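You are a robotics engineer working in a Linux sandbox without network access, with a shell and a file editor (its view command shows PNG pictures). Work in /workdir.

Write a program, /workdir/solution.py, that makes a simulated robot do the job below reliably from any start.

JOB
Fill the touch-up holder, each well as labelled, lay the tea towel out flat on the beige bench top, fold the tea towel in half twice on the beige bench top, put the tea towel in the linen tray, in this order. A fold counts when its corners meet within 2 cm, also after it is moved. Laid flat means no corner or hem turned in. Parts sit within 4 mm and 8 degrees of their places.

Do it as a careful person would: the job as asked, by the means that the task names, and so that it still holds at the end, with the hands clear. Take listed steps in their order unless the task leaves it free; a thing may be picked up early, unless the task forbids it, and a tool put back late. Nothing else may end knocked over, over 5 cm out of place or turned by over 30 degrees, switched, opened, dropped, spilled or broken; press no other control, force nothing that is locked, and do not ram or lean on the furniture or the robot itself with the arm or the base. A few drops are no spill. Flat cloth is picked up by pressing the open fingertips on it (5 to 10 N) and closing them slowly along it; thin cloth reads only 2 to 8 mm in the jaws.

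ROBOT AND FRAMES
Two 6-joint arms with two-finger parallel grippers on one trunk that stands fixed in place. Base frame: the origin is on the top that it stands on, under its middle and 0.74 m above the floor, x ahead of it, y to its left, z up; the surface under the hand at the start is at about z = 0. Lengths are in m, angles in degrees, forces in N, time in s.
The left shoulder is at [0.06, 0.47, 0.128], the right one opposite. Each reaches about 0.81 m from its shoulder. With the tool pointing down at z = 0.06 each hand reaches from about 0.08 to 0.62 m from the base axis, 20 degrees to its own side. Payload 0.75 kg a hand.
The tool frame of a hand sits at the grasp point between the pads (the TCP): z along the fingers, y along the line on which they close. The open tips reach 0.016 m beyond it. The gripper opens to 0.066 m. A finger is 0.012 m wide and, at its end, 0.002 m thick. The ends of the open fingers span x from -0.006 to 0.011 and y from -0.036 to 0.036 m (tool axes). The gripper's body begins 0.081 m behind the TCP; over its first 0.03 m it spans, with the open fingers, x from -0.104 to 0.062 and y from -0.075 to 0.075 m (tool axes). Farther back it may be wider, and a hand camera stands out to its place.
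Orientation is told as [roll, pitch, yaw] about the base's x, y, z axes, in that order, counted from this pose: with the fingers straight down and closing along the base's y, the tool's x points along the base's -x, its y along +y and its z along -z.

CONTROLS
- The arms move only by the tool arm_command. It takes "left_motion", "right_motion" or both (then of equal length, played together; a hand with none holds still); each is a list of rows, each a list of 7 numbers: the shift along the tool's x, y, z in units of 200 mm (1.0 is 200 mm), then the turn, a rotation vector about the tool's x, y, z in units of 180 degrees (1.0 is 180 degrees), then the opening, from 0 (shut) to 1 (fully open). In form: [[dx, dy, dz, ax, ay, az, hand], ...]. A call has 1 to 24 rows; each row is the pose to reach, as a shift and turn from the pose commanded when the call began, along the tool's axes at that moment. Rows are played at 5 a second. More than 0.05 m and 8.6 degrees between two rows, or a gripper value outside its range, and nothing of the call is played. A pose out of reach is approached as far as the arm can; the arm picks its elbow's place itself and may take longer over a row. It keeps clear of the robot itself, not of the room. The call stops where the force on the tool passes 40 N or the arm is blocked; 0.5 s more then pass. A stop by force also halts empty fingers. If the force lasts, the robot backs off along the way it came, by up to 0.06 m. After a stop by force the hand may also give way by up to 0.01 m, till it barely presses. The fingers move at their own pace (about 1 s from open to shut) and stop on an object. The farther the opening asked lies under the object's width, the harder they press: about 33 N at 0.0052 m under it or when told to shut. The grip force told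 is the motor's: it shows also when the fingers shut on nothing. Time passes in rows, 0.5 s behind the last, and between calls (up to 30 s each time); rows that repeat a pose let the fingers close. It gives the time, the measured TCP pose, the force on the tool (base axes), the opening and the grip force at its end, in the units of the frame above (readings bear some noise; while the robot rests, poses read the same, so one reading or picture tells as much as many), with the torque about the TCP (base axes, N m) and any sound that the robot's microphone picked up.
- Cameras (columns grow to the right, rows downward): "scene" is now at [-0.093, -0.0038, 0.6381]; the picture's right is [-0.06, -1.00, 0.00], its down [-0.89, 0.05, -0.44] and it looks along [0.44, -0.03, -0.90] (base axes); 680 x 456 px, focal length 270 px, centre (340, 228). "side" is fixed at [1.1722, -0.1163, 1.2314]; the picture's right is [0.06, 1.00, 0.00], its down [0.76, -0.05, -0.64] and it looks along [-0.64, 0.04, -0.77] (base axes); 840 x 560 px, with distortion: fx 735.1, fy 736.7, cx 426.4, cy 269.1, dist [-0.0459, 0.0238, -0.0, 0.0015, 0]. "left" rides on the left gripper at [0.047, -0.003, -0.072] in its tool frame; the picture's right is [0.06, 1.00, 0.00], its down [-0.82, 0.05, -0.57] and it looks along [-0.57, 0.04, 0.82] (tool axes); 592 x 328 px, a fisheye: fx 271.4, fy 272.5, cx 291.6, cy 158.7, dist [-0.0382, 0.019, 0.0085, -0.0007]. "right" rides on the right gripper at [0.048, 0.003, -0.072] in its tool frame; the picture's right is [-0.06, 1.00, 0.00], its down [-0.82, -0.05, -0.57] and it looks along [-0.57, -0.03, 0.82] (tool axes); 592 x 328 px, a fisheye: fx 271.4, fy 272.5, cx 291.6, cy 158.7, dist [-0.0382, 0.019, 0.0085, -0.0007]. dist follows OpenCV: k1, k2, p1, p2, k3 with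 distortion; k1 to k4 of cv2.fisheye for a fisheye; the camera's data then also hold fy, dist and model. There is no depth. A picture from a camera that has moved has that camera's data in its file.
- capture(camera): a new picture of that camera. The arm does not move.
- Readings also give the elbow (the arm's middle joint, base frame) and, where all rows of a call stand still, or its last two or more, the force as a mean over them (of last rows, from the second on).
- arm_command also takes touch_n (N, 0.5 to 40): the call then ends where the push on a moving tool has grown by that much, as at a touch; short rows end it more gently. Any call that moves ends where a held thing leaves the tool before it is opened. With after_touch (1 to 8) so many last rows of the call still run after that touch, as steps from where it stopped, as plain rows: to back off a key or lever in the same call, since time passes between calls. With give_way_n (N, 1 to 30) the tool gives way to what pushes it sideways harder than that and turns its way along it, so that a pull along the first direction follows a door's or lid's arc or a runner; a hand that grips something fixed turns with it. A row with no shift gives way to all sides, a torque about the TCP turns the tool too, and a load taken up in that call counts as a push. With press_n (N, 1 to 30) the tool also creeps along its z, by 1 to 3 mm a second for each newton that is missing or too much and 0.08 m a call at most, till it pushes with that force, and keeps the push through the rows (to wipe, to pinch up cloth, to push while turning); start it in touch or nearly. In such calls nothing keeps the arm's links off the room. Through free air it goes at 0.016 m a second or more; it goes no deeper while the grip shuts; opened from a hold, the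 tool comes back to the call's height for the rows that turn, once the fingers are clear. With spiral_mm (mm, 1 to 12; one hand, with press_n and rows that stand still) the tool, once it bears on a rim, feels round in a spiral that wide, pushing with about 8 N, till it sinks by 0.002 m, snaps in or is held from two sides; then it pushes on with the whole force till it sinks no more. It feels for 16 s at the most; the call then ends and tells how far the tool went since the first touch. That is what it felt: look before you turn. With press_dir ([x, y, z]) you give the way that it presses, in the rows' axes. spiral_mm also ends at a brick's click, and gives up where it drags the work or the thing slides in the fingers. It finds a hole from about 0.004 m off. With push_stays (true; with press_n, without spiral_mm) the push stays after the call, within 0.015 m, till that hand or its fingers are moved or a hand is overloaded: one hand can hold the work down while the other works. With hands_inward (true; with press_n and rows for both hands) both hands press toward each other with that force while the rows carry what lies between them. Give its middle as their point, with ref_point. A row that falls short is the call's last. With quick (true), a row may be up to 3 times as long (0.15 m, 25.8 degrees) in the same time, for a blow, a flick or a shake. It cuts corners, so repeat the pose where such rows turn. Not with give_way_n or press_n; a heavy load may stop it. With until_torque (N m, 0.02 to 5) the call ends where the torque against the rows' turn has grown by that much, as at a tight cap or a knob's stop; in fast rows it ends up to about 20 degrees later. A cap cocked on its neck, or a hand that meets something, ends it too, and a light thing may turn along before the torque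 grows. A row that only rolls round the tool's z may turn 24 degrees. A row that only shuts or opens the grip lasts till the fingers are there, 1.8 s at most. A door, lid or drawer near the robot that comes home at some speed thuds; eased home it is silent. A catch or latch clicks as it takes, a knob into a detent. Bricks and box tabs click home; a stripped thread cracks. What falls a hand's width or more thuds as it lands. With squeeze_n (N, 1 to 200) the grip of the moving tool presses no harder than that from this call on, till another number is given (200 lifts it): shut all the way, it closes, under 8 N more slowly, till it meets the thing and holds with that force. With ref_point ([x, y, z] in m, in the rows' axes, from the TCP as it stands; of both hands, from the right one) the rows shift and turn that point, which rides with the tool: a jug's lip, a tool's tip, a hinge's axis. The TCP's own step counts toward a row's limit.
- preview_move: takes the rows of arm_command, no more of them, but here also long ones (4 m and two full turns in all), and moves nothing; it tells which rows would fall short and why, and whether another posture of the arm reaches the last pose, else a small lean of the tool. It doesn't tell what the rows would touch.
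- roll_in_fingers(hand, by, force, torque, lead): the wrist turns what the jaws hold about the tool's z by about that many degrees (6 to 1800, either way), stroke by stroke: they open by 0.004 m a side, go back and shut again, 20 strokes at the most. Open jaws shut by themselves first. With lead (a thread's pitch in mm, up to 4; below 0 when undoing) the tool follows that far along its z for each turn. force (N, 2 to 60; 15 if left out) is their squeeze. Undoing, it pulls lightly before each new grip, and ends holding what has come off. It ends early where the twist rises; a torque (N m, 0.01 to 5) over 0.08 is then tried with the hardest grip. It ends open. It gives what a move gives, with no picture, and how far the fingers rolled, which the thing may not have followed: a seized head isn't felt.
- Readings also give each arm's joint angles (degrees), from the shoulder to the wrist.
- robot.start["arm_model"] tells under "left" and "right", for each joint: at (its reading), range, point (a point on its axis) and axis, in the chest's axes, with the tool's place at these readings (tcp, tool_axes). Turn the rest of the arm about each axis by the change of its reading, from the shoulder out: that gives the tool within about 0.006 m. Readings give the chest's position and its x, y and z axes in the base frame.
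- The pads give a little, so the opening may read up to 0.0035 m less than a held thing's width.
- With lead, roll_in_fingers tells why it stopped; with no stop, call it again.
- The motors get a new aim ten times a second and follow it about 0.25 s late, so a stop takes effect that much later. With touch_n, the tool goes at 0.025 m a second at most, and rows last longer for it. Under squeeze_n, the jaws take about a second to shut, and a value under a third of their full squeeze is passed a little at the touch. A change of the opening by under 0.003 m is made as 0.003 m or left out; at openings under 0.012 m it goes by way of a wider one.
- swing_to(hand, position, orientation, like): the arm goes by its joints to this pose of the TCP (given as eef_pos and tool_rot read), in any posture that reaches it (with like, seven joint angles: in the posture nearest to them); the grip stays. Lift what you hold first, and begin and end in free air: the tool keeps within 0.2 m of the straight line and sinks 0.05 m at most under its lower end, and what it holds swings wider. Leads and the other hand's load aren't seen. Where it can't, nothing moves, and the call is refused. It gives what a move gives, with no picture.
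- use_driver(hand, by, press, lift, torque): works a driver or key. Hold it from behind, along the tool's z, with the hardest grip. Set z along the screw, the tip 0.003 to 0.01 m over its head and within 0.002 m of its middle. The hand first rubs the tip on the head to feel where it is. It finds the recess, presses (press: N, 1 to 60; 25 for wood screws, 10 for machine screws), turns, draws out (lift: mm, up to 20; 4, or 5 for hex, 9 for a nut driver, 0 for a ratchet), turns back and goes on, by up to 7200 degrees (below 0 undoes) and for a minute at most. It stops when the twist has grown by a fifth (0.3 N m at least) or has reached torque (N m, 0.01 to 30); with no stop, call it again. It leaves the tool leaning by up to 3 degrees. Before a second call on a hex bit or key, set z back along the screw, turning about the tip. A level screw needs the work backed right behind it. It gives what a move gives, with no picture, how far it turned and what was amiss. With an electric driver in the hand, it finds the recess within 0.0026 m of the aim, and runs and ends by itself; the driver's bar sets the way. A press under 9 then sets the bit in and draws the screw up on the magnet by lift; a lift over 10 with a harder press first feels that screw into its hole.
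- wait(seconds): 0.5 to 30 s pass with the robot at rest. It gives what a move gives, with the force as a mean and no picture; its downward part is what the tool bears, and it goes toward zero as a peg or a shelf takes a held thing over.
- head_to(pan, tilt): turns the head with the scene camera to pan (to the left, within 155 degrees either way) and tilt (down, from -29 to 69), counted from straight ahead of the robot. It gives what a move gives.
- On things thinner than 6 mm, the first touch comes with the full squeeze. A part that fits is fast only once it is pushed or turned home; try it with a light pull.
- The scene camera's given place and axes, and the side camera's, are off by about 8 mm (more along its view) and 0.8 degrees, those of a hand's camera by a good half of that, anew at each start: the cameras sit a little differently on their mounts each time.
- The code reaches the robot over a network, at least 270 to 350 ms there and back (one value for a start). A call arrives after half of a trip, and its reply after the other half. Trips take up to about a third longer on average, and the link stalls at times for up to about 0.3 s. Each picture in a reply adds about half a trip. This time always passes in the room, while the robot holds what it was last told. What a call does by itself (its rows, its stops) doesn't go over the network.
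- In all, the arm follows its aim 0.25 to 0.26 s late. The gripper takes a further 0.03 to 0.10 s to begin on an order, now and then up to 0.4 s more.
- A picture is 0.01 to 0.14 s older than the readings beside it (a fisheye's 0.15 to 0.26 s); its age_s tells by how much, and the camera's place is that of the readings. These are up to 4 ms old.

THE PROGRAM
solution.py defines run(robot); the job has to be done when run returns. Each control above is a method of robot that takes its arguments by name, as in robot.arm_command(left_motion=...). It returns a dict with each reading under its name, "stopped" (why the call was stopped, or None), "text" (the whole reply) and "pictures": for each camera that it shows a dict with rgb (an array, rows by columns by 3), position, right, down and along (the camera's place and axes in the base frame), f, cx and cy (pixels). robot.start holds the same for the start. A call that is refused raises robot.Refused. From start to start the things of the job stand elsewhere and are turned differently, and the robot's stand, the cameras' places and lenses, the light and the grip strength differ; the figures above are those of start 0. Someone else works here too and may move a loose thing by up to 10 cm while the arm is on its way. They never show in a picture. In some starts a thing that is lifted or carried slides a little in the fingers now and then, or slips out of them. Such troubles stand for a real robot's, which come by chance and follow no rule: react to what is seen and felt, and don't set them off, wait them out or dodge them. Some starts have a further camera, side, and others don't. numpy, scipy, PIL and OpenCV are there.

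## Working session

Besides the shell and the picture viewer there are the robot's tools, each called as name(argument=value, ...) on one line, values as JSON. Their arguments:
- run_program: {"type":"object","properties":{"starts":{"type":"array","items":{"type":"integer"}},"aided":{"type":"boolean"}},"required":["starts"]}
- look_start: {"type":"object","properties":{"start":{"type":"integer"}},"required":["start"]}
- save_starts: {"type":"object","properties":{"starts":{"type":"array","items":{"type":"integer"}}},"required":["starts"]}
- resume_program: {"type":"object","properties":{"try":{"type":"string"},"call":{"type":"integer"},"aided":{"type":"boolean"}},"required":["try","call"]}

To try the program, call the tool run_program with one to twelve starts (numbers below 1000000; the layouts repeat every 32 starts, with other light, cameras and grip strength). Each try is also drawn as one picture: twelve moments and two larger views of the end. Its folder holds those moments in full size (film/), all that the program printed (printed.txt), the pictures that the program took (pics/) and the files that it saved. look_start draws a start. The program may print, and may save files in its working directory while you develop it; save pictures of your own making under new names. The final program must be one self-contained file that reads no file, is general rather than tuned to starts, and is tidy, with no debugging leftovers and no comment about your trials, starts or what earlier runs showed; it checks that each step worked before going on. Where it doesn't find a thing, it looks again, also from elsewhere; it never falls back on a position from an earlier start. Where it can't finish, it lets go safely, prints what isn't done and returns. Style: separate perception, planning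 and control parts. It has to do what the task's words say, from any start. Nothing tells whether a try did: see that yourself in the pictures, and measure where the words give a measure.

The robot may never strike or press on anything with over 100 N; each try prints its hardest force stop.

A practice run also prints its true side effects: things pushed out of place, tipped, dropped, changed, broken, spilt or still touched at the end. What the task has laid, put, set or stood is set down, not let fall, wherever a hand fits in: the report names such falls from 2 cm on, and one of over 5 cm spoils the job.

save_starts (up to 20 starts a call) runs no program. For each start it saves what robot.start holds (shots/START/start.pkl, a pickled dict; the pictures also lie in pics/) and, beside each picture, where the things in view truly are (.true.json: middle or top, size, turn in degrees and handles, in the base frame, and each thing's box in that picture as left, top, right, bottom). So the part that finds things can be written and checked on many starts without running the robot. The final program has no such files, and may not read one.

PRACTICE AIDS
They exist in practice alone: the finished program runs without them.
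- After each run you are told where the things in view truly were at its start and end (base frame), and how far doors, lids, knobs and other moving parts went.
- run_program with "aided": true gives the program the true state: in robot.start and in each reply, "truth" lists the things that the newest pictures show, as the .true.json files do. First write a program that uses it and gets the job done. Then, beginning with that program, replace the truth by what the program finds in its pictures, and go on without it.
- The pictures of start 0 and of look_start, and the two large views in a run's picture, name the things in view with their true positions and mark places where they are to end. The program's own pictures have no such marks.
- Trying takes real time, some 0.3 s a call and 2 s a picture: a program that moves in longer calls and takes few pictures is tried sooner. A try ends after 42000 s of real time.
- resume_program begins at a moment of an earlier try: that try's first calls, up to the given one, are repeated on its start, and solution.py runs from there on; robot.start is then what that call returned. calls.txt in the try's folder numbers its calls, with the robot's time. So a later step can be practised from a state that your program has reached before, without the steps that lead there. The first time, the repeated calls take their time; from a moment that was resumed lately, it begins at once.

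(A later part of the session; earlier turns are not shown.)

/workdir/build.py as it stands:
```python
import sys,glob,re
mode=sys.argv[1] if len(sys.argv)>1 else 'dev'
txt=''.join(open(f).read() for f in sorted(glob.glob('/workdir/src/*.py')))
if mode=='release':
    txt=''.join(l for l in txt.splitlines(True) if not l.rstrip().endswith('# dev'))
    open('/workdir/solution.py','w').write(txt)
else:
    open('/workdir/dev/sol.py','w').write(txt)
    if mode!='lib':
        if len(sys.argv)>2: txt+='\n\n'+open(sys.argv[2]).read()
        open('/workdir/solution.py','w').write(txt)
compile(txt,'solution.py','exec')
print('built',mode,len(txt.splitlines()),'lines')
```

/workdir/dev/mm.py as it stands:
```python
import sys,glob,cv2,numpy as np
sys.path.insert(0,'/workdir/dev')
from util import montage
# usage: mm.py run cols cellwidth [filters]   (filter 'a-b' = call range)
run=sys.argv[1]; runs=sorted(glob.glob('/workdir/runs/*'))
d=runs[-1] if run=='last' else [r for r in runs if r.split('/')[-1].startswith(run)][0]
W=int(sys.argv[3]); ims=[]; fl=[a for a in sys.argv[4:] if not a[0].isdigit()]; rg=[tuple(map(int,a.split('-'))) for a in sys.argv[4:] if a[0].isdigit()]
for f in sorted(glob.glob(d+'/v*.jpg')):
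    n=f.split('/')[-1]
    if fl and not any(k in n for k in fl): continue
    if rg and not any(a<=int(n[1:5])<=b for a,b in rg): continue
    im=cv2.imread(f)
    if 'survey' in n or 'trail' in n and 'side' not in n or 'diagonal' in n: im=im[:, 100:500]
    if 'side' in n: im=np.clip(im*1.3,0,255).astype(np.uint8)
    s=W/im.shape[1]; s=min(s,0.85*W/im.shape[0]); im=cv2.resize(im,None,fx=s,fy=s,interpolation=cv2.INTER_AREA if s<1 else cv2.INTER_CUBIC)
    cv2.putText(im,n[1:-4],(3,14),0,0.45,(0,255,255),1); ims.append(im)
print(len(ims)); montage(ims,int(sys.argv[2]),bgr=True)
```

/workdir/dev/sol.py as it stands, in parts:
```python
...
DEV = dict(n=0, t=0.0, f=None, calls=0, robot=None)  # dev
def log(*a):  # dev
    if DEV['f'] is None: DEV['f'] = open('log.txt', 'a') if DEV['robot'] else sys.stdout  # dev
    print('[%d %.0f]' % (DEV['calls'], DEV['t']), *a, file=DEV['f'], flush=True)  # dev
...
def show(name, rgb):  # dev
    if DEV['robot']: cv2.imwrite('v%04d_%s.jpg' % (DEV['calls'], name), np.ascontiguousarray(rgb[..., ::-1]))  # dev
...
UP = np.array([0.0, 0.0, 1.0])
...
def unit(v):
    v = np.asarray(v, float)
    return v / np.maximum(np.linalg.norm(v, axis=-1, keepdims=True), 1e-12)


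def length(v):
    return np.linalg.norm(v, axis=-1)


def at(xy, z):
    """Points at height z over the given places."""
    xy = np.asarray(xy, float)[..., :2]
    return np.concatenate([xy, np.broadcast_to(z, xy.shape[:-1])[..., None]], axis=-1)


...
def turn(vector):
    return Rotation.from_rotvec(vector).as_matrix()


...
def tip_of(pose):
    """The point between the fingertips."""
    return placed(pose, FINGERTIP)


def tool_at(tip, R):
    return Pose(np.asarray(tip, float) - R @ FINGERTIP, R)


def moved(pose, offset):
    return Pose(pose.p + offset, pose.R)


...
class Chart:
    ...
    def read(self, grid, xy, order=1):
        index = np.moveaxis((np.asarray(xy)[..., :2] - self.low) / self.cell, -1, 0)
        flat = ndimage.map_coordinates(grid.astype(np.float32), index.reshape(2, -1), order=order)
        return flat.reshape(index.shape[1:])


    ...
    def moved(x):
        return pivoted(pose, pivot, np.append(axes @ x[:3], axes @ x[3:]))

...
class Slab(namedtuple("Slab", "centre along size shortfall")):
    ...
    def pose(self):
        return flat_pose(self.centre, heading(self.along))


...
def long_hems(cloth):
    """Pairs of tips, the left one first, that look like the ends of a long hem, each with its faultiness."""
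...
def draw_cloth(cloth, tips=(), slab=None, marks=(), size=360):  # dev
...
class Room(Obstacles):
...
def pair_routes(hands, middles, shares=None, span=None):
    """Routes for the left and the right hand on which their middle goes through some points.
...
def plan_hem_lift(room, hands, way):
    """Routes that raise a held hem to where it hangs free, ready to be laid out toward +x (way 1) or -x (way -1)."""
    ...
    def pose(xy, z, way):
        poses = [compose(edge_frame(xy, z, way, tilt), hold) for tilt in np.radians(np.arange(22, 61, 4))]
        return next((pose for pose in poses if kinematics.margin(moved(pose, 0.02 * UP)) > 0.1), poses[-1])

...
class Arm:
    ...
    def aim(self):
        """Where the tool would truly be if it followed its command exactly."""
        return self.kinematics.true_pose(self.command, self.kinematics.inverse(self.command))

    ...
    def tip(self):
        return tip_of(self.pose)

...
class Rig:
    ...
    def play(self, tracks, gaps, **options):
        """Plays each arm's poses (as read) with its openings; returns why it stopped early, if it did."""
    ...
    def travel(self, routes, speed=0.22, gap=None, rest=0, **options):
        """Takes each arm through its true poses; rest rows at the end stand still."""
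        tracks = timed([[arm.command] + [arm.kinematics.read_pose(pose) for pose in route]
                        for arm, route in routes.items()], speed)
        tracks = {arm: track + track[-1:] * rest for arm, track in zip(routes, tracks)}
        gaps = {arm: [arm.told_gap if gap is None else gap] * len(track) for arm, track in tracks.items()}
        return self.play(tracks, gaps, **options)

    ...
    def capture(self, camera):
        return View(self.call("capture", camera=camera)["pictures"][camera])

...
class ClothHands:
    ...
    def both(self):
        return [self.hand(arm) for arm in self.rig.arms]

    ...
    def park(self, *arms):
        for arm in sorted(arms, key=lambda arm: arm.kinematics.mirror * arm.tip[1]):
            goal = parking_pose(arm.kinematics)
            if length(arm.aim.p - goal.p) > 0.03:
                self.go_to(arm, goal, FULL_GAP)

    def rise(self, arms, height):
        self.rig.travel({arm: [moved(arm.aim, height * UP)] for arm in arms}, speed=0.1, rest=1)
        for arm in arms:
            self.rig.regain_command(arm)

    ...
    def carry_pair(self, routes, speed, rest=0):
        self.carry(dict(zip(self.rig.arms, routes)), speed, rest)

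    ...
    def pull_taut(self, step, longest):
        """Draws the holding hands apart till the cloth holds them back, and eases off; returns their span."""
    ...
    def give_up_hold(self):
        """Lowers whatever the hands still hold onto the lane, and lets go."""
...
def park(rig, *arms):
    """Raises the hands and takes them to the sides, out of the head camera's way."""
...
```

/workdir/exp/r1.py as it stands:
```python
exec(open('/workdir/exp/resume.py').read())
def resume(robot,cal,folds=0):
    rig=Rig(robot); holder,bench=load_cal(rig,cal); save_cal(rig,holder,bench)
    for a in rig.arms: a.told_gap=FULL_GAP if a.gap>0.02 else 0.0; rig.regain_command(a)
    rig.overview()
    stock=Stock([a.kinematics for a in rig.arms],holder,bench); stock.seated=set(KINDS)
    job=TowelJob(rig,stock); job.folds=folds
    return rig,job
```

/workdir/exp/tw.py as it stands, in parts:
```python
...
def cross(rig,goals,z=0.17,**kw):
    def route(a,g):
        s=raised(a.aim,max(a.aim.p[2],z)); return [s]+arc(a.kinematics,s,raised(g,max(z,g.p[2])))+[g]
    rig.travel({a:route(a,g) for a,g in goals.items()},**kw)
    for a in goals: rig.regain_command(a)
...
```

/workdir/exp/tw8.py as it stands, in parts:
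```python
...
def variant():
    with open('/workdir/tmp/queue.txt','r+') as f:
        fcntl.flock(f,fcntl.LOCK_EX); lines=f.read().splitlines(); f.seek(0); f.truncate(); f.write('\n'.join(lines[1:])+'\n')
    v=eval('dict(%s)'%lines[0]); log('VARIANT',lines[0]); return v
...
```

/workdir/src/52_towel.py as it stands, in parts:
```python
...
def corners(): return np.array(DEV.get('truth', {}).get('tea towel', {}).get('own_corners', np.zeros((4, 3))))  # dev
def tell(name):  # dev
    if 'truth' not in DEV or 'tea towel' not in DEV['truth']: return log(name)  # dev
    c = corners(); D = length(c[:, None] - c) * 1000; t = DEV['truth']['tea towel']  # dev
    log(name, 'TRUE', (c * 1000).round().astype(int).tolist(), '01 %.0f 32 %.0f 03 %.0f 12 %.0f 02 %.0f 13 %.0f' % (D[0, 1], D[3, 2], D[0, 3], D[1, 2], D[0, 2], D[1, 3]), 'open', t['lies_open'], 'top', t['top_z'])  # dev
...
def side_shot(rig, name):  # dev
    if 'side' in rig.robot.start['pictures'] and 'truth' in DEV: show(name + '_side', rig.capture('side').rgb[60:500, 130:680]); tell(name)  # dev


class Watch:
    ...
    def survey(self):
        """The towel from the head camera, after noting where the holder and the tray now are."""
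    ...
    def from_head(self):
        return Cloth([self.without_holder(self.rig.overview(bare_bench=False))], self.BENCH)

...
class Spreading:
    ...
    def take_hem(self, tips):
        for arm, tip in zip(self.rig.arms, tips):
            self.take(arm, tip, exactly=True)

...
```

```bash
cd /workdir && grep -v "stopped in row\|pinch plan\|   lay \|   level\|  tray \[" runs/049_start0/log.txt | cut -c1-260 | head -120; cat exp/resume.py; cat dev/util.py
```

```text
[4 430] holder search [0.048 0.432 0.   ] -28.000000000000004 0.3854048
[4 430]   holder fit [6.2 3.6 2.5] [ 0.02 -0.01 -0.72] fits 23 of 180 hold 7.2
[4 430] STEP folds 0 TRUE [[446, -108, 2], [314, -132, 10], [495, 10, 30], [559, -116, 1]] 01 134 32 144 03 113 12 231 02 131 13 246 open 0.22 top 0.068
[4 430]   head size [247. 199.] shortfall 90 area 0.030 [ 0.44   -0.0902] lane -0.038
[4 430]   hems []
[6 436]   tip right [ 0.3145 -0.133 ] angle 86 corner 1 off [ 1. -1.] z 10 head corner 1 off [-2. -1.] z 10
[12 452]   TAKE right Pinch(inset=0.024, gap=0.038, press=6) gap 0.0019 lean 0
[14 458]   hang 0.500 true 0.460 [0.2569 0.0141 0.5196]
[18 469]   tip left [0.335  0.0437] angle 101 corner 3 off [0. 2.] z 1 head corner 3 off [-8. -2.] z 1
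[24 482]   TAKE left Pinch(inset=0.024, gap=0.038, press=6) gap 0.0 lean 0
[26 484]   tip left [0.3412 0.0419] angle 93 corner 3 off [0. 2.] z 1 head corner 3 off [-6.  4.] z 1
[32 496]   TAKE left Pinch(inset=0.032, gap=0.05, press=7) gap 0.0019 lean 0
[48 519]    pull [0.364 0.373 0.381 0.39  0.402 0.412 0.422 0.433 0.443 0.453 0.463 0.472 0.482 0.492 0.501] [13.5 14.8 16.6 17.1 15.6 15.1 15.3 14.6 14.6 14.4 14.3 14.9 15.3 15.6 16.3] 0.0018 0.0019
[53 532] diagonal TRUE [[333, -99, 1], [223, -134, 2], [349, 81, 1], [196, 245, 20]] 01 115 32 225 03 371 12 249 02 181 13 380 open 0.44 top 0.05
[53 532] [('corner 1 off [-107.   73.] z 2', np.float64(0.295)), ('corner 1 off [-82.  29.] z 2', np.float64(0.332)), ('corner 1 off [-9. -3.] z 2', np.float64(0.359)), ('corner 0 off [-8. -2.] z 1', np.float64(0.347)), ('corner 2 off [-7. -2.] z 1', np.float6
[55 536]   tip right [ 0.3292 -0.1002] angle 97 corner 0 off [-4. -1.] z 1 head corner 0 off [-8. -2.] z 1
[66 562]   TAKE right Pinch(inset=0.035, gap=0.05, press=6) gap 0.0025 lean 0
[77 578]    pull [0.309 0.316 0.327 0.337 0.347 0.358 0.366 0.374 0.38 ] [14.4 17.2 16.7 16.8 16.7 15.8 17.5 19.6 23.9] 0.0018 0.0024
[84 598] holder search [0.054 0.432 0.   ] -19.999999999999993 0.38524565
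[84 598]   holder fit [1.  2.5 2.5] [ 0.02  0.02 -1.02] fits 14 of 189 hold 2.0
[84 598] STEP folds 0 TRUE [[424, -252, 1], [207, -258, 1], [173, 158, 3], [464, 141, 1]] 01 217 32 292 03 395 12 417 02 481 13 475 open 0.95 top 0.027
[84 598]   head size [438. 304.] shortfall 33 area 0.126 [ 0.312 -0.063] lane -0.038
[88 607] inspect TRUE [[424, -252, 1], [207, -258, 1], [173, 158, 3], [464, 141, 1]] 01 217 32 292 03 395 12 417 02 481 13 475 open 0.95 top 0.027
[88 607]   size [435. 300.] short [ 5. 31. 29. 14.] shortfall 31 turn -1.4
[91 615]   hems [(np.float64(0.022), 'corner 2 off [-5. -4.] z 3', 'corner 1 off [-12. -20.] z 1'), (np.float64(0.063), 'corner 2 off [-5. -4.] z 3', 'corner 1 off [-39.  15.] z 1'), (np.float64(0.071), 'corner 3 off [-3. -4.] z 1', 'corner 0 off [  2. -25.] z
[93 621]   tip left [0.1738 0.1572] angle 95 corner 2 off [ 1. -1.] z 3 head corner 2 off [-5. -4.] z 3
[105 642]   TAKE left Pinch(inset=0.035, gap=0.05, press=6) gap 0.0022 lean 0
[107 645]   tip right [ 0.178  -0.2517] angle 121 corner 1 off [-15. -14.] z 1 head corner 1 off [  2. -40.] z 1
[119 675]   TAKE right Pinch(inset=0.035, gap=0.05, press=6) gap 0.0024 lean 0
[124 684]    pull [0.344 0.351 0.354] [16.1 18.1 24.9] 0.0022 0.0024
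[131 704] holder search [0.054 0.432 0.   ] -19.999999999999993 0.38777873
[131 704]   holder fit [ 1.5 -1.3  1.7] [ 0.01  0.   -1.23] fits 19 of 189 hold 4.0
[131 704] STEP folds 0 TRUE [[431, -255, 1], [179, -213, 1], [140, 166, 3], [429, 172, 1]] 01 255 32 289 03 427 12 381 02 512 13 459 open 0.98 top 0.019
[131 704]   head size [442. 300.] shortfall 48 area 0.128 [ 0.28  -0.045] lane -0.038
[132 704]   hems [(np.float64(0.024), 'corner 3 off [-4. -3.] z 1', 'corner 0 off [-7. -1.] z 1'), (np.float64(0.073), 'corner 2 off [-4. -2.] z 3', 'corner 1 off [ 33. -53.] z 1'), (np.float64(0.114), 'corner 2 off [-4. -2.] z 3', 'corner 1 off [-38.  -3.] z 
[134 710]   tip left [0.4257 0.1727] angle 97 corner 3 off [-3.  1.] z 1 head corner 3 off [-4. -3.] z 1
[147 734]   TAKE left Pinch(inset=0.035, gap=0.05, press=6) gap 0.0019 lean 0
[149 737]   tip right [ 0.4358 -0.2425] angle 109 corner 0 off [-3. -1.] z 1 head corner 0 off [-15. -14.] z 1
[156 756]   TAKE right Pinch(inset=0.035, gap=0.05, press=6) gap 0.0 lean 0
[158 758]   tip right [ 0.449  -0.2387] angle 107 corner 0 off [-3. -1.] z 2 head corner 0 off [-16.  -5.] z 2
[168 781]   TAKE right Pinch(inset=0.039, gap=0.058, press=7.5) gap 0.0025 lean 0
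[174 792]    pull [0.343 0.35  0.356 0.36 ] [17.4 20.4 24.6 30.8] 0.0021 0.0025
[181 809] holder search [0.054 0.432 0.   ] -19.999999999999993 0.38612702
[181 809]   holder fit [ 3.2 -2.4  0.1] [-0.02  0.01  0.08] fits 14 of 189 hold 5.0
[181 809] STEP folds 0 TRUE [[441, -268, 1], [241, -224, 8], [171, 138, 3], [462, 150, 1]] 01 205 32 291 03 419 12 369 02 488 13 434 open 0.95 top 0.022
[181 809]   head size [440. 306.] shortfall 57 area 0.126 [ 0.3196 -0.0699] lane -0.038
[182 809]   hems [(np.float64(0.039), 'corner 2 off [-5. -2.] z 3', 'corner 1 off [ 16. -67.] z 8'), (np.float64(0.055), 'corner 3 off [-5. -3.] z 1', 'corner 0 off [  8. -13.] z 1'), (np.float64(0.097), 'corner 2 off [-5. -2.] z 3', 'corner 1 off [-59.  -8.] 
[184 816]   tip left [0.171  0.1385] angle 106 corner 2 off [-0.  1.] z 3 head corner 2 off [-5. -2.] z 3
[195 838]   TAKE left Pinch(inset=0.035, gap=0.05, press=6) gap 0.0019 lean 0
[197 842]   tip right [ 0.2443 -0.2687] angle 150 corner 1 off [ 14. -59.] z 8 head corner 1 off [ 27. -81.] z 8
[205 863]   TAKE right Pinch(inset=0.035, gap=0.05, press=6) gap 0.0022 lean 0
[210 872]    pull [0.342 0.348 0.353] [16.1 19.7 25.1] 0.0019 0.0022
[217 891] holder search [0.048 0.432 0.   ] -28.000000000000004 0.38575587
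[217 891]   holder fit [-3.2  1.1 -0.2] [-0.    0.04 -2.11] fits 21 of 180 hold 3.0
[217 891] STEP folds 0 TRUE [[380, -285, 1], [153, -172, 9], [136, 146, 1], [427, 137, 1]] 01 254 32 291 03 425 12 319 02 495 13 413 open 0.85 top 0.033
[217 891]   head size [438. 299.] shortfall 74 area 0.109 [ 0.2607 -0.0635] lane -0.038
[218 891]   hems [(np.float64(0.031), 'corner 3 off [-7. -3.] z 1', 'corner 0 off [-6. -1.] z 1')]
[220 897]   tip left [0.4232 0.1382] angle 102 corner 3 off [-4.  1.] z 1 head corner 3 off [-7. -3.] z 1
[227 912]   TAKE left Pinch(inset=0.035, gap=0.05, press=6) gap 0.0021 lean 0
[229 915]   tip right [ 0.3885 -0.271 ] angle 107 corner 0 off [-4.  0.] z 1 head corner 0 off [-18. -15.] z 1
[236 933]   TAKE right Pinch(inset=0.035, gap=0.05, press=6) gap 0.0025 lean 0
[241 943]    pull [0.349 0.356 0.36 ] [17.6 21.2 26.8] 0.0021 0.0022
[248 960] holder search [0.054 0.432 0.   ] -19.999999999999993 0.38626605
[248 960]   holder fit [ 2.5 -2.3  1.3] [ 0.    0.03 -1.89] fits 15 of 189 hold 3.0
[248 960] STEP folds 0 TRUE [[464, -257, 8], [178, -254, 1], [182, 174, 3], [467, 160, 1]] 01 286 32 285 03 417 12 428 02 515 13 505 open 0.99 top 0.013
[248 960]   head size [440. 306.] shortfall 26 area 0.130 [ 0.3171 -0.0465] lane -0.038
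[252 970] inspect TRUE [[464, -257, 8], [178, -254, 1], [182, 174, 3], [467, 160, 1]] 01 286 32 285 03 417 12 428 02 515 13 505 open 0.99 top 0.013
[252 970]   size [440. 302.] short [ 7. 13. 10. 19.] shortfall 19 turn -2.0
[295 1058] inspect TRUE [[460, -244, 7], [174, -249, 1], [170, 187, 2], [463, 173, 1]] 01 286 32 293 03 417 12 436 02 520 13 511 open 1.0 top 0.009
[295 1058]   size [441. 301.] short [ 4. 12. 12. 14.] shortfall 14 turn -0.9
[324 1116] inspect TRUE [[459, -246, 4], [172, -248, 1], [171, 187, 3], [457, 175, 1]] 01 287 32 286 03 421 12 435 02 520 13 510 open 0.99 top 0.012
[324 1116]   size [440. 301.] short [ 4. 13. 11. 16.] shortfall 16 turn -1.5
[327 1124]   hems [(np.float64(0.017), 'corner 2 off [-5. -3.] z 3', 'corner 1 off [-6.  0.] z 1'), (np.float64(0.052), 'corner 3 off [-4. -4.] z 1', 'corner 0 off [-6. -3.] z 4')]
[329 1128]   tip left [0.1702 0.1875] angle 102 corner 2 off [-1.  1.] z 3 head corner 2 off [-5. -3.] z 3
[335 1142]   TAKE left Pinch(inset=0.024, gap=0.038, press=6) gap 0.0021 lean 0
[338 1148]   hang 0.475 true 0.444 [ 0.2537 -0.0825  0.5237]
[342 1159]   tip right [ 0.321  -0.1379] angle 103 corner 0 off [ 32. -11.] z 1 head corner 0 off [ 27. -15.] z 1
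[348 1172]   TAKE right Pinch(inset=0.024, gap=0.038, press=6) gap 0.0022 lean 0
[364 1195]    pull [0.366 0.372 0.382 0.391 0.4   0.411 0.421 0.431 0.441 0.452 0.461 0.47  0.478 0.486] [11.8 15.9 16.8 17.2 18.  17.1 17.6 16.9 16.8 16.2 17.4 18.5 19.7 22.4] 0.0021 0.0022
[369 1208] diagonal TRUE [[151, -177, 1], [304, -77, 10], [204, 245, 47], [344, 116, 1]] 01 183 32 196 03 351 12 339 02 428 13 197 open 0.49 top 0.048
[369 1208] [('corner 0 off [-5. -2.] z 1', np.float64(0.399)), ('corner 2 off [-41. -38.] z 47', np.float64(0.037)), ('corner 1 off [-3. -4.] z 10', np.float64(0.315)), ('corner 3 off [ 29. -29.] z 1', np.float64(0.218))]
[369 1208] TROUBLE the towel's third corner does not show
[373 1216] holder search [0.048 0.432 0.   ] -28.000000000000004 0.38603157
[373 1216]   holder fit [-1.3  2.9  2.2] [-0.01 -0.    0.49] fits 22 of 180 hold 4.0
[373 1216] STEP folds 0 TRUE [[151, -177, 1], [304, -77, 10], [162, 255, 9], [344, 116, 1]] 01 183 32 229 03 351 12 361 02 432 13 197 open 0.5 top 0.035
[373 1216]   head size [446. 228.] shortfall 123 area 0.064 [0.2536 0.0367] lane -0.038
[373 1216]   hems [(np.float64(0.014), 'corner 2 off [1. 0.] z 9', 'corner 0 off [-10.   0.] z 1'), (np.float64(0.046), 'corner 2 off [73.  6.] z 9', 'corner 0 off [-10.   0.] z 1'), (np.float64(0.076), 'corner 3 off [22. 38.] z 1', 'corner 0 off [-10.   0.] z
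[375 1222]   tip left [0.1608 0.2532] angle 65 corner 2 off [-1. -2.] z 9 head corner 2 off [1. 0.] z 9
[384 1241]   TAKE left Pinch(inset=0.035, gap=0.05, press=6) gap 0.0043 lean 0
[386 1246]   tip right [ 0.1504 -0.1796] angle 104 corner 0 off [-1. -3.] z 1 head corner 0 off [-10.   0.] z 1
[399 1269]   TAKE right Pinch(inset=0.035, gap=0.05, press=6) gap 0.0025 lean 0
[407 1283]    pull [0.368 0.377 0.387 0.396 0.404 0.412] [14.6 15.4 15.7 15.8 17.9 20.1] 0.0043 0.0025
[414 1304] holder search [0.054 0.432 0.   ] -19.999999999999993 0.3859876
[414 1304]   holder fit [ 2.5 -1.2 -1.4] [-0.02 -0.02  0.01] fits 16 of 189 hold 4.0
[414 1304] STEP folds 0 TRUE [[170, -272, 12], [294, -120, 10], [164, 219, 24], [351, 68, 1]] 01 196 32 241 03 385 12 363 02 491 13 197 open 0.61 top 0.028
[414 1304]   head size [502. 248.] shortfall 155 area 0.078 [ 0.2493 -0.0296] lane -0.038
[414 1304]   hems [(np.float64(0.032), 'corner 3 off [15. 39.] z 1', 'corner 0 off [-7.  0.] z 12'), (np.float64(0.056), 'corner 2 off [15. 11.] z 24', 'corner 0 off [-46.  69.] z 12'), (np.float64(0.072), 'corner 3 off [ 31. -24.] z 1', 'corner 0 off [-7.  0.
[416 1309]   tip left [0.3686 0.1029] angle 148 corner 3 off [18. 35.] z 1 head corner 3 off [15. 39.] z 1
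[425 1325]   TAKE left Pinch(inset=0.035, gap=0.05, press=6) gap 0.0021 lean 0
[427 1328]   tip right [ 0.192  -0.2705] angle 79 corner 0 off [ 1. -2.] z 9 head corner 0 off [-28.  -3.] z 9
[438 1350]   TAKE right Pinch(inset=0.035, gap=0.05, press=6) gap 0.0022 lean 0
[444 1360]    pull [0.345 0.352 0.359 0.365] [16.4 20.1 23.1 27.2] 0.0021 0.0018
[451 1377] holder search [0.054 0.432 0.   ] -19.999999999999993 0.38578308
[451 1377]   holder fit [ 3.2 -1.8  0.7] [-0.01  0.02 -1.43] fits 23 of 189 hold 5.0
[451 1377] STEP folds 0 TRUE [[436, -263, 1], [177, -201, 1], [209, 198, 11], [449, 118, 1]] 01 266 32 253 03 381 12 400 02 514 13 419 open 0.95 top 0.012
[451 1377]   head size [441. 302.] shortfall 42 area 0.125 [ 0.3199 -0.0369] lane -0.038
[452 1377]   hems [(np.float64(0.06), 'corner 2 off [ 0. -1.] z 11', 'corner 1 off [-24.   0.] z 1'), (np.float64(0.084), 'corner 3 off [ 2. 37.] z 1', 'corner 0 off [-6.  1.] z 1'), (np.float64(0.126), 'corner 3 off [ 40. -11.] z 1', 'corner 0 off [-6.  1.] z
[454 1384]   tip left [0.2078 0.1962] angle 96 corner 2 off [-1. -2.] z 11 head corner 2 off [ 0. -1.] z 11
[463 1403]   TAKE left Pinch(inset=0.035, gap=0.05, press=6) gap 0.0019 lean 0
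[465 1407]   tip right [ 0.154  -0.1898] angle 136 corner 1 off [-20.   0.] z 1 head corner 1 off [-21. -11.] z 1
[473 1422]   TAKE right Pinch(inset=0.035, gap=0.05, press=6) gap 0.0034 lean 0
[478 1431]    pull [0.341 0.347 0.351] [14.3 18.  24. ] 0.0019 0.0022
def save_cal(rig,holder,bench):
    key=tuple(np.round(DEV['truth']['cleaner bottle']['centre'][:2],2)) if 'truth' in DEV else None
    pickle.dump(dict(arms=[(a.kinematics.joint_errors,tuple(a.mount)) for a in rig.arms],head=tuple(rig.head_camera),holder=tuple(holder),bench=bench),open('cal.pkl','wb'))
def load_cal(rig,path):
    d=pickle.load(open(path,'rb'))
    for a,(j,m) in zip(rig.arms,d['arms']): a.kinematics.joint_errors=j; a.mount=Pose(*m)
    rig.head_camera=Pose(*d['head']); return Pose(*d['holder']),d['bench']
import sys; sys.path.insert(0,'/workdir/dev')
from sol import *
import json,glob
NAMES=['cleaner bottle', 'swab tube', 'cavity paint pot', 'primer pot', 'thinner bottle', 'polish jar', 'grease pot', 'brush tube', 'sanding paste pot']
def start(s):
    st=pickle.load(open(f'/workdir/shots/{s}/start.pkl','rb')); th={}
    for f in glob.glob(f'/workdir/shots/{s}/pics/*.true.json'):
        for t in json.load(open(f))['things']: th[t['name']]=t
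    return st,th
def rpy(v): return Rotation.from_euler('xyz',v,degrees=True).as_matrix()@FINGERS_DOWN
def montage(ims,cols,path='/workdir/tmp/a.png',scale=1,bgr=False):
    ims=[np.ascontiguousarray(i if i.ndim==3 else np.dstack([i]*3)) for i in ims]
    H=max(i.shape[0] for i in ims); W=max(i.shape[1] for i in ims)
    ims=[np.pad(i,((0,H-i.shape[0]),(0,W-i.shape[1]),(0,0))) for i in ims]
    while len(ims)%cols: ims.append(ims[0]*0)
    M=np.vstack([np.hstack(ims[i:i+cols]) for i in range(0,len(ims),cols)])
    if scale!=1: M=cv2.resize(M,None,fx=scale,fy=scale,interpolation=cv2.INTER_AREA if scale<1 else cv2.INTER_CUBIC)
    cv2.imwrite(path,M if bgr else M[...,::-1])
def mkview(d):
    v=View.__new__(View)
    for k,x in d.items(): setattr(v,k,Pose(*x) if isinstance(x,tuple) else x)
    b=bench_colour_in(v); balance(v,BENCH_COLOUR if b is None else b); return v
KN={k.name:k for k in KINDS}
```

```bash
cd /workdir && python3 dev/mm.py 049 4 340 survey flat && echo ok
```

```text
13
ok
```

View /workdir/tmp/a.png

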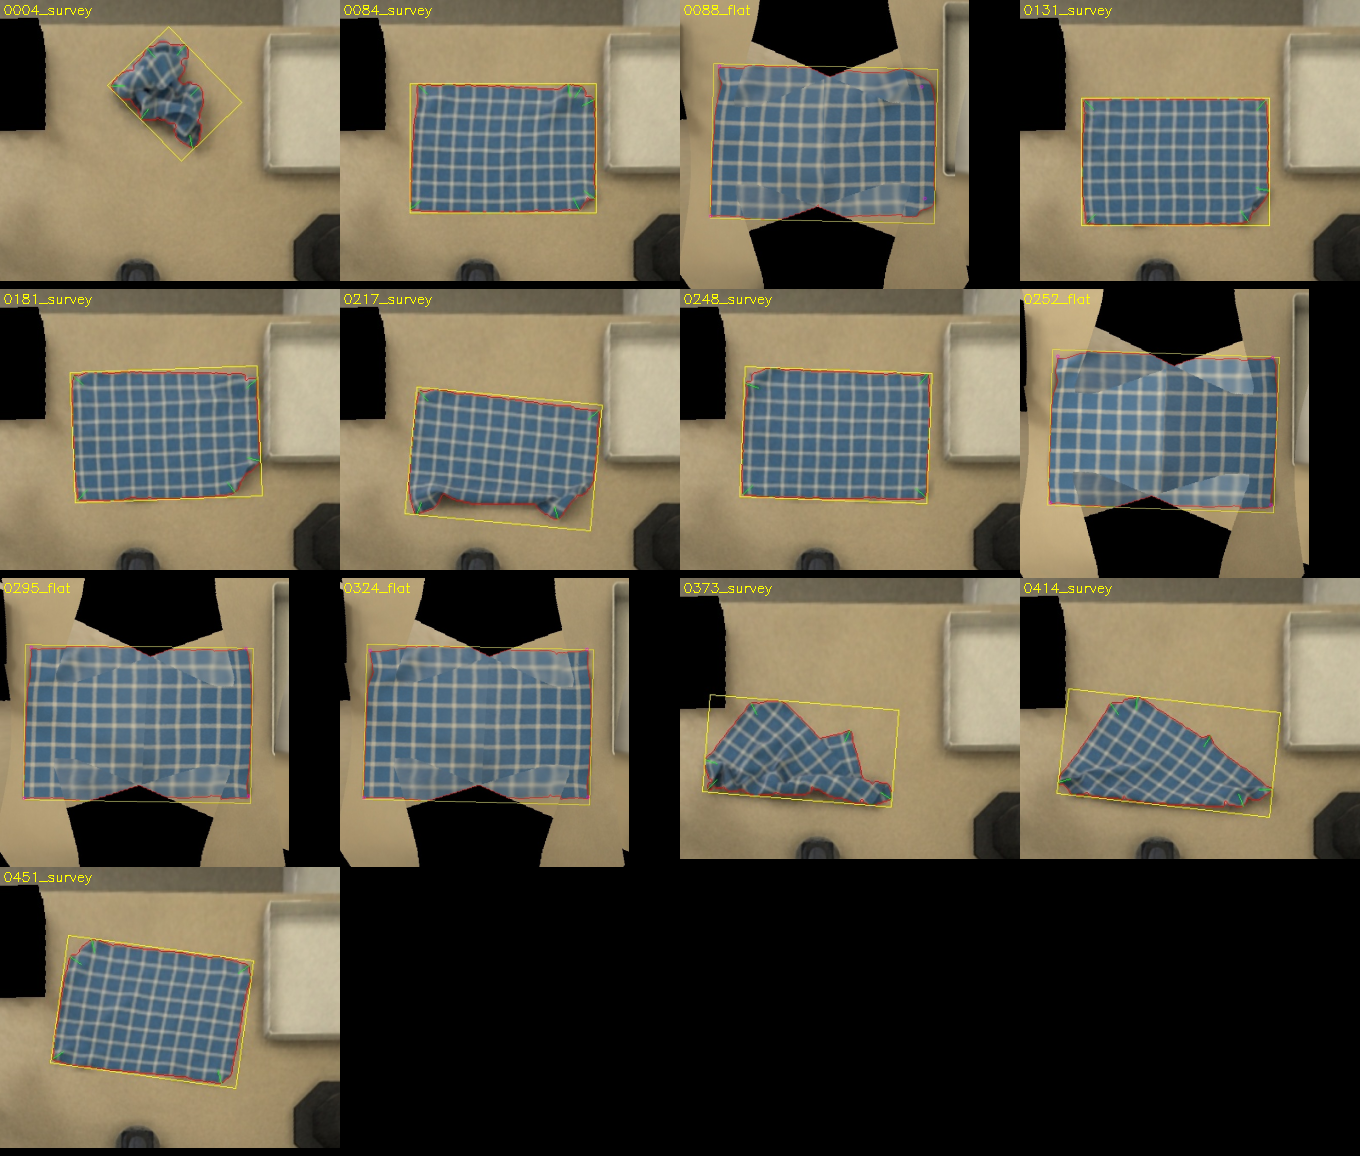

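```bash
cd /workdir && grep -n "spread\|iron\|release\|let_go" exp/e1[5-9].py exp/e2*.py exp/e3*.py exp/tw*.py | cut -c1-220 | head -50; sed -n 1,60p exp/e20.py | cut -c1-200; cat runs/049_start0/calls.txt | sed -n '365,375p' | cut -c1-200
```

```text
exp/e16.py:5:    d=bis(c,0); p=slow_pinch(rig,R,c[0]+0.02*d,d,0.046,'B0'); slow_release(rig,R,p,0.025,'B0')
exp/e16.py:6:    d=bis(c,3); p=slow_pinch(rig,L,c[3]+0.045*d,d,0.066,'D3'); slow_release(rig,L,p,0.025,'D3')
exp/e16.py:7:    u=unit(c[3]-c[2]); p=slow_pinch(rig,L,c[2]+0.045*u+0.012*unit(c[1]-c[2]),u,0.066,'C2'); slow_release(rig,L,p,0.025,'C2')
exp/e16.py:10:    slow_release(rig,R,p,0.025,'I1')
exp/e17.py:9:        rig.grip([L,R],0.06,rows=6); rig.travel({a:[raised(a.aim,0.08)] for a in rig.arms},speed=0.1); report(rig,'released')
exp/e19.py:9:    g=hover(rig,R,t+0.028*d,d,0.035,high=0.06); touch(rig,R,g); rig.grip([R],0.066,rows=8,press_n=5,press_dir=down(R)); tell(rig,'spreading',c); rise(rig,R); tell(rig,'spread',c)
exp/e29.py:5:    for a,i in ((R,1),(L,2)): iron(rig,a,c[i,:2],bis(c,i))
exp/e29.py:6:    park(rig,L,R); c=tell(rig,'ironed')[:,:2]; shot(rig,'ironed')
exp/e31.py:5:    for a,i in ((R,1),(L,2)): iron(rig,a,c[i,:2],bis(c,i))
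exp/e31.py:6:    park(rig,L,R); c=tell(rig,'ironed')[:,:2]; shot(rig,'ironed')
exp/e32.py:4:    release3(rig,n); park(rig,L); v=np.array([0.10,-0.08]); shove(rig,R,mid-0.09*n,v); mid=mid+v; shot(rig,'shoved')
exp/tw2.py:88:def release(rig,arms,gap=0.04,up=0.08):
exp/tw2.py:237:def slow_release(rig,a,p,z,name):
exp/tw3.py:22:def let_go(rig,arms,gap=0.05,up=0.08):
exp/tw3.py:38:    let_go(rig,[L,R],up=0.12); report(rig,'LAID'); snap(rig,'laid')
exp/tw3.py:47:    let_go(rig,[L,R],0.035,0.14); park(rig,L,R); snap(rig,'fold1'); pairs('fold1')
exp/tw3.py:53:    let_go(rig,[a],0.035,0.14); park(rig,a); snap(rig,'fold2'); pairs('fold2')
exp/tw4.py:93:    let_go(rig,[L,R],0.04,0.10); cshow(rig,name+'freeh'); park(rig,L,R); snap(rig,name); pairs(name)
exp/tw7.py:2:def iron(rig,a,t,d,inset=0.028):
exp/tw7.py:35:def spread(name):
exp/tw7.py:38:    im=rig.capture('side').rgb[60:500,130:680]; show(name,im); spread(name)
exp/tw9.py:2:def release2(rig,n,gap=0.04):
exp/tw9.py:45:    im=rig.capture('side').rgb[110:550,0:550]; show(name,im); spread(name)
exp/tw9.py:46:def release3(rig,n,gap=0.04):
exp/tw9.py:50:        rig.move(a,Pose(a.aim.p+0.012*UP,a.aim.R),speed=0.01,gap=gap); hshow(rig,a,a.side+'open'); spread('open %.3f'%a.gap)
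exp/tw9.py:53:def release3(rig,n,gap=0.04):
exec(open('/workdir/exp/tw4.py').read())
def run(robot):
    rig=setup(robot); L,R=rig.arms; c=corners()[:,:2]; x0,y=0.19,-0.02; P={}; out,gap=0.009,0.048
    for a,i,s in ((L,2,1),(R,3,-1)):
        d=bis(c,i); P[a]=take(rig,a,c[i]+(out+gap/2)*d,d,gap,deeper=0.004*d,then=(np.pi/2,np.array([0.3,y+0.12*s]))); rig.capture('side'); c=corners()[:,:2]
    inset=(out+gap)*0.707
    zfold(rig,None,lambda c:(c[1,:2],c[0,:2]),0.435,inset,0.1475-inset+0.004,x0,y,np.pi/2,'f1')
365 689.9 s arm_command
366 692.4 s arm_command
367 694.5 s arm_command
368 699.4 s arm_command
369 704.3 s arm_command
370 704.7 s capture
371 706.2 s capture
372 710.0 s arm_command
373 710.3 s capture
374 712.1 s arm_command
375 713.2 s arm_command
```

```bash
cd /workdir && python3 - <<'E'
import re
p='src/52_towel.py'; s=open(p).read()
s=s.replace("""    if 'side' in rig.robot.start['pictures'] and 'truth' in DEV: show(name + '_side', rig.capture('side').rgb[60:500, 130:680]); tell(name)  # dev
""","""    if 'truth' not in DEV or DEV.get('noside'): return  # dev
    try: show(name + '_side', rig.capture('side').rgb[60:500, 130:680])  # dev
    except Trouble: DEV['noside'] = True; rig.capture('scene')  # dev
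    tell(name)  # dev
""")
open(p,'w').write(s)
E
cat > exp/e33.py <<'E'
exec(open('/workdir/exp/r1.py').read())
def quality(name):
    c=corners(); D=length(c[:,None]-c)*1000
    # shortening of each corner, from the three others
    log('Q',name,'01 %.0f 32 %.0f 03 %.0f 12 %.0f 02 %.0f 13 %.0f'%(D[0,1],D[3,2],D[0,3],D[1,2],D[0,2],D[1,3]),'z',(c[:,2]*1000).round(),'open',DEV['truth']['tea towel']['lies_open'],'top',DEV['truth']['tea towel']['top_z'])
def held(rig,outs,name,pic=True):
    for a in rig.arms:
        if pic: show(name+a.side,rig.capture(a.side).rgb[60:328,130:460])
        c=corners(); i=length(c-a.tip).argmin(); d=c[i]-a.tip; o=outs[a]
        log('  ',name,a.side,'tip',(a.tip*1000).round(),'corner',i,'out %.0f side %.0f z %.0f'%(d@o*1000,d@np.cross(UP,o)*1000,c[i,2]*1000),'gap',a.gap,'F',a.force)
def cycle(rig,job,variant,name):
    hands,sp,w=job.hands,job.spreading,job.watch; arms=rig.arms
    cloth=w.survey(); middle=cloth.points.mean(0)
    way=1 if sp.held_side<=0 else -1
    hems=[h for h in long_hems(cloth) if np.sign(h[1].p[0]+h[2].p[0]-2*middle[0])==way]
    sp.take_hem(min(hems,key=lambda h:h[0])[1:]); sp.held_side=way
    hands.carry_pair(plan_hem_lift(hands.room, hands.both(), way), speed=0.15, rest=2)
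    hands.pull_taut(0.005, 0.42)
    outs={a:at(unit(np.array([way,s])),0.) for a,s in zip(arms,(1,-1))}
    for a in arms: y=at(unit(a.pose.R[:2,1]),0.); outs[a]=y*np.sign(y@outs[a])
    side_shot(rig,name+'hem'); held(rig,outs,name+'hang')
    start=np.mean([tip_of(a.aim) for a in arms],0)
    for course in (((0,.275),(.10,.20)),((.20,.10),(.265,.055)),((.33,.045),)):
        hands.carry_pair(pair_routes(hands.both(),[at(start[:2]+[way*x,0],z) for x,z in course]),speed=0.1); side_shot(rig,name+'lay')
    held(rig,outs,name+'low')
    back=variant['back']
    goals={}
    for a in arms:
        axis=np.cross(UP,outs[a]); R=turn(axis*np.radians(variant['tilt']))@a.aim.R
        goals[a]=[tool_at(tip_of(a.aim)-back*outs[a]-(a.tip[2]-0.008)*UP,R)]
    rig.travel(goals,speed=0.04); held(rig,outs,name+'near',False)
    rig.play({a:[a.command]*4 for a in arms},{a:[0.0]*4 for a in arms},press_n=variant['f'],push_stays=True)
    held(rig,outs,name+'down')
    sh=np.arange(1,11)/10
    rig.play({a:[moved(a.command,s*variant['out']*outs[a]) for s in sh] for a in arms},{a:sh*variant['gap'] for a in arms},press_n=variant['f'])
    held(rig,outs,name+'open')
    hands.rise(arms,0.06); held(rig,outs,name+'free'); hands.park(*arms); cloth=w.from_head(); show(name+'survey',draw_cloth(cloth)); quality(name)
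def run(robot):
    rig,job=resume(robot,'/workdir/runs/016_start0/cal.pkl')
    for k,v in enumerate([dict(back=.02,tilt=3,f=3,out=.04,gap=.05)]*2+[dict(back=.0,tilt=3,f=3,out=.03,gap=.05)]*2):
        try: cycle(rig,job,v,'c%d'%k)
        except Trouble as t: log('TROUBLE',t); job.hands.give_up_hold(); job.hands.park(*rig.arms)
E
python3 build.py dev exp/e33.py
```

```text
built dev 2927 lines
```

resume_program(try="runs/031_start0", call=371, aided=true)

```text
start 0: the program crashed; ended at 887 s after 114 calls; force stops 0; side effects: none; picture: runs/050_start0/film.png
truly, at the start (base frame, m): cleaner bottle middle [0.035, 0.133, 0.053], turned -175.0 degrees; swab tube middle [0.122, 0.154, 0.043], turned -133.0 degrees; cavity paint pot middle [0.221, 0.215, 0.03], turned 92.0 degrees; primer pot middle [0.304, 0.379, 0.03], turned -76.0 degrees; thinner bottle middle [0.389, 0.181, 0.04], turned 47.0 degrees; polish jar middle [0.181, 0.385, 0.028], turned 116.0 degrees; grease pot middle [0.268, 0.461, 0.028], turned -78.0 degrees; brush tube middle [0.024, 0.278, 0.043], turned 170.0 degrees; sanding paste pot middle [0.326, 0.313, 0.028], turned -26.0 degrees; tea towel middle [0.434, -0.061, 0.021], its own corners [[0.446, -0.108, 0.002], [0.314, -0.132, 0.01], [0.495, 0.01, 0.03], [0.559, -0.116, 0.001]], 22% lying open; beige bench top top [0.26, -0.02, 0.0], turned 90.0 degrees; tray top [0.41, -0.415, 0.004], turned 90.0 degrees; touch-up holder middle [0.475, 0.32, 0.016], turned 90.0 degrees; linen tray middle [0.41, -0.415, 0.015], turned 90.0 degrees
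truly, at the end (base frame, m): cleaner bottle middle [0.403, 0.261, 0.059], turned -161.0 degrees; swab tube middle [0.402, 0.322, 0.049], turned -78.0 degrees; cavity paint pot middle [0.402, 0.383, 0.036], turned 136.0 degrees; primer pot middle [0.464, 0.262, 0.036], turned -83.0 degrees; thinner bottle middle [0.463, 0.321, 0.046], turned 38.0 degrees; polish jar middle [0.465, 0.382, 0.034], turned 139.0 degrees; grease pot middle [0.525, 0.261, 0.034], turned -100.0 degrees; brush tube middle [0.526, 0.321, 0.049], turned -106.0 degrees; sanding paste pot middle [0.526, 0.382, 0.034], turned -5.0 degrees; tea towel middle [0.245, -0.012, 0.002], its own corners [[0.141, -0.227, 0.001], [0.399, -0.22, 0.004], [0.376, 0.212, 0.001], [0.117, 0.198, 0.002]], 93% lying open; beige bench top top [0.26, -0.02, 0.0], turned 90.0 degrees; tray top [0.41, -0.415, 0.004], turned 90.0 degrees; linen tray middle [0.41, -0.415, 0.015], turned 90.0 degrees; touch-up holder middle [0.469, 0.322, 0.016], turned 90.0 degrees; steel parts dish middle [0.12, 0.81, 0.191], turned 90.0 degrees
Traceback (most recent call last):
  File "solution.py", line 2926, in run
    try: cycle(rig,job,v,'c%d'%k)
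         ~~~~~^^^^^^^^^^^^^^^^^^^
  File "solution.py", line 2901, in cycle
    sp.take_hem(min(hems,key=lambda h:h[0])[1:]); sp.held_side=way
                ~~~^^^^^^^^^^^^^^^^^^^^^^^^
ValueError: min() iterable argument is empty
```

```bash
cd /workdir && grep -v "stopped in row\|pinch plan\|   lay \|   level\|  tray \[\|holder" runs/050_start0/log.txt | cut -c1-220 | head -120; python3 dev/mm.py 050 5 280 c0
```

```text
[6 694]   tip left [0.4447 0.1937] angle 107 corner 2 off [-2.  1.] z 1 head corner 2 off [-5. -3.] z 1
[17 717]   TAKE left Pinch(inset=0.035, gap=0.05, press=6) gap 0.0025 lean 0
[19 718]   tip right [ 0.4512 -0.2092] angle 108 corner 1 off [-3.  1.] z 3 head corner 1 off [-16. -20.] z 3
[26 734]   TAKE right Pinch(inset=0.035, gap=0.05, press=6) gap 0.0025 lean 0
[32 745]    pull [0.343 0.351 0.359 0.364] [15.1 17.5 19.8 24.4] 0.004 0.0029
[33 745] c0hem TRUE [[120, -248, 92], [134, -231, 316], [127, 151, 298], [89, 178, 87]] 01 225 32 216 03 427 12 382 02 449 13 471 open 0.2 top 0.352
[34 745]    c0hang left tip [128. 143. 312.] corner 2 out 5 side 7 z 299 gap 0.004 F [-0.1 -6.2 -3.2]
[35 745]    c0hang right tip [ 124. -221.  322.] corner 1 out 14 side 1 z 316 gap 0.0029 F [-0.8  9.9  0. ]
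[37 750] c0lay TRUE [[151, -251, 1], [229, -230, 195], [217, 153, 179], [146, 182, 2]] 01 210 32 193 03 433 12 384 02 446 13 462 open 0.34 top 0.232
[39 754] c0lay TRUE [[156, -252, 1], [389, -230, 42], [374, 152, 26], [148, 179, 2]] 01 238 32 229 03 431 12 383 02 460 13 476 open 0.86 top 0.079
[41 756] c0lay TRUE [[218, -255, 1], [454, -228, 31], [440, 151, 12], [203, 174, 2]] 01 239 32 238 03 429 12 380 02 463 13 475 open 0.88 top 0.067
[42 756]    c0low left tip [443. 147.  29.] corner 2 out -1 side 5 z 12 gap 0.0037 F [-5.6 -1.1 -0.3]
[43 756]    c0low right tip [ 445. -220.   40.] corner 1 out 12 side 1 z 31 gap 0.0027 F [-4.1  3.8 -0.8]
[44 759]    c0near left tip [438. 142.  12.] corner 2 out 5 side 3 z 1 gap 0.0025 F [ 2.1 -2.5  3.5]
[44 759]    c0near right tip [ 441. -214.   12.] corner 1 out 11 side 0 z 2 gap 0.0025 F [1.2 1.  1.4]
[46 761]    c0down left tip [438. 142.  10.] corner 2 out 4 side -0 z 1 gap 0.0025 F [ 0.9 -0.6  2.7]
[47 761]    c0down right tip [ 440. -214.    5.] corner 1 out 14 side 1 z 1 gap 0.0025 F [0.8 1.4 2. ]
[49 765]    c0open left tip [460. 164.   2.] corner 2 out 39 side -7 z 0 gap 0.0498 F [-6.2  0.4  3.6]
[50 765]    c0open right tip [ 462. -238.    5.] corner 1 out 32 side 2 z 0 gap 0.0496 F [-4.3  1.1  3.7]
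[54 770]    c0free left tip [458. 169.  38.] corner 2 out 40 side -12 z 1 gap 0.0503 F [ 4.2 -3.3 -1.3]
[55 770]    c0free right tip [ 458. -242.   43.] corner 1 out 35 side 38 z 4 gap 0.0503 F [ 1.1 -0.2 -3.4]
[58 778] Q c0 01 292 32 295 03 431 12 431 02 522 13 521 z [1. 4. 1. 2.] open 0.99 top 0.008
[61 785]   tip left [0.2013 0.1747] angle 97 corner 3 off [ 1. -0.] z 2 head corner 3 off [-4. -3.] z 2
[70 812]   TAKE left Pinch(inset=0.035, gap=0.05, press=6) gap 0.0024 lean 0
[72 817]   tip right [ 0.2068 -0.2422] angle 101 corner 0 off [-2. -1.] z 1 head corner 0 off [  3. -17.] z 1
[82 841]   TAKE right Pinch(inset=0.035, gap=0.05, press=6) gap 0.0045 lean 0
[87 850]    pull [0.352 0.356 0.359] [17.3 23.  29.5] 0.0024 0.0025
[88 850] c1hem TRUE [[494, -212, 288], [513, -247, 61], [521, 185, 58], [491, 145, 273]] 01 230 32 221 03 357 12 432 02 460 13 446 open 0.2 top 0.32
[89 850]    c1hang left tip [493. 140. 294.] corner 3 out 5 side -2 z 274 gap 0.0024 F [ 1.1 -5.9 -0.7]
[90 850]    c1hang right tip [ 493. -219.  307.] corner 0 out -6 side -4 z 288 gap 0.0025 F [5.5 7.7 3.7]
[92 854] c1lay TRUE [[384, -213, 162], [502, -240, 4], [492, 185, 1], [376, 156, 157]] 01 199 32 197 03 369 12 425 02 443 13 443 open 0.44 top 0.203
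[94 858] c1lay TRUE [[221, -212, 30], [455, -244, 4], [462, 183, 1], [212, 159, 26]] 01 238 32 252 03 371 12 427 02 464 13 471 open 0.86 top 0.071
[96 860] c1lay TRUE [[158, -211, 22], [395, -243, 4], [401, 184, 1], [146, 160, 17]] 01 240 32 257 03 371 12 427 02 464 13 474 open 0.87 top 0.063
[97 860]    c1low left tip [158. 148.  31.] corner 3 out 16 side -0 z 17 gap 0.0024 F [  1.5 -15.6  -0.6]
[98 860]    c1low right tip [ 161. -224.   42.] corner 0 out -7 side -10 z 22 gap 0.0043 F [ 2.1 15.4 -1.5]
[99 864]    c1near left tip [171. 141.  16.] corner 3 out 15 side -1 z 2 gap 0.0024 F [-0.6 -0.6  1.9]
[99 864]    c1near right tip [ 173. -211.   13.] corner 0 out 7 side -8 z 1 gap 0.0027 F [0.9 0.7 9.3]
[101 866]    c1down left tip [172. 140.  12.] corner 3 out 17 side -0 z 1 gap 0.0024 F [ 0.  -1.   4.6]
[102 866]    c1down right tip [ 172. -213.   13.] corner 0 out 7 side -5 z 1 gap 0.0025 F [0.3 1.4 7.5]
[104 869]    c1open left tip [145. 170.  -0.] corner 3 out 42 side 1 z 2 gap 0.0503 F [ 1.7 -3.6  0.2]
[105 869]    c1open right tip [ 147. -247.    8.] corner 0 out -18 side -8 z 1 gap 0.0499 F [ 1.5  3.2 -0.5]
[109 874]    c1free left tip [144. 174.  56.] corner 3 out 36 side 2 z 2 gap 0.0505 F [-1.6  3.2 -0.9]
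[110 874]    c1free right tip [ 146. -251.   66.] corner 0 out -16 side -19 z 1 gap 0.0499 F [-0.5 -2.8 -0.1]
[113 886] Q c1 01 258 32 259 03 426 12 433 02 498 13 504 z [1. 4. 1. 2.] open 0.93 top 0.019
15
```

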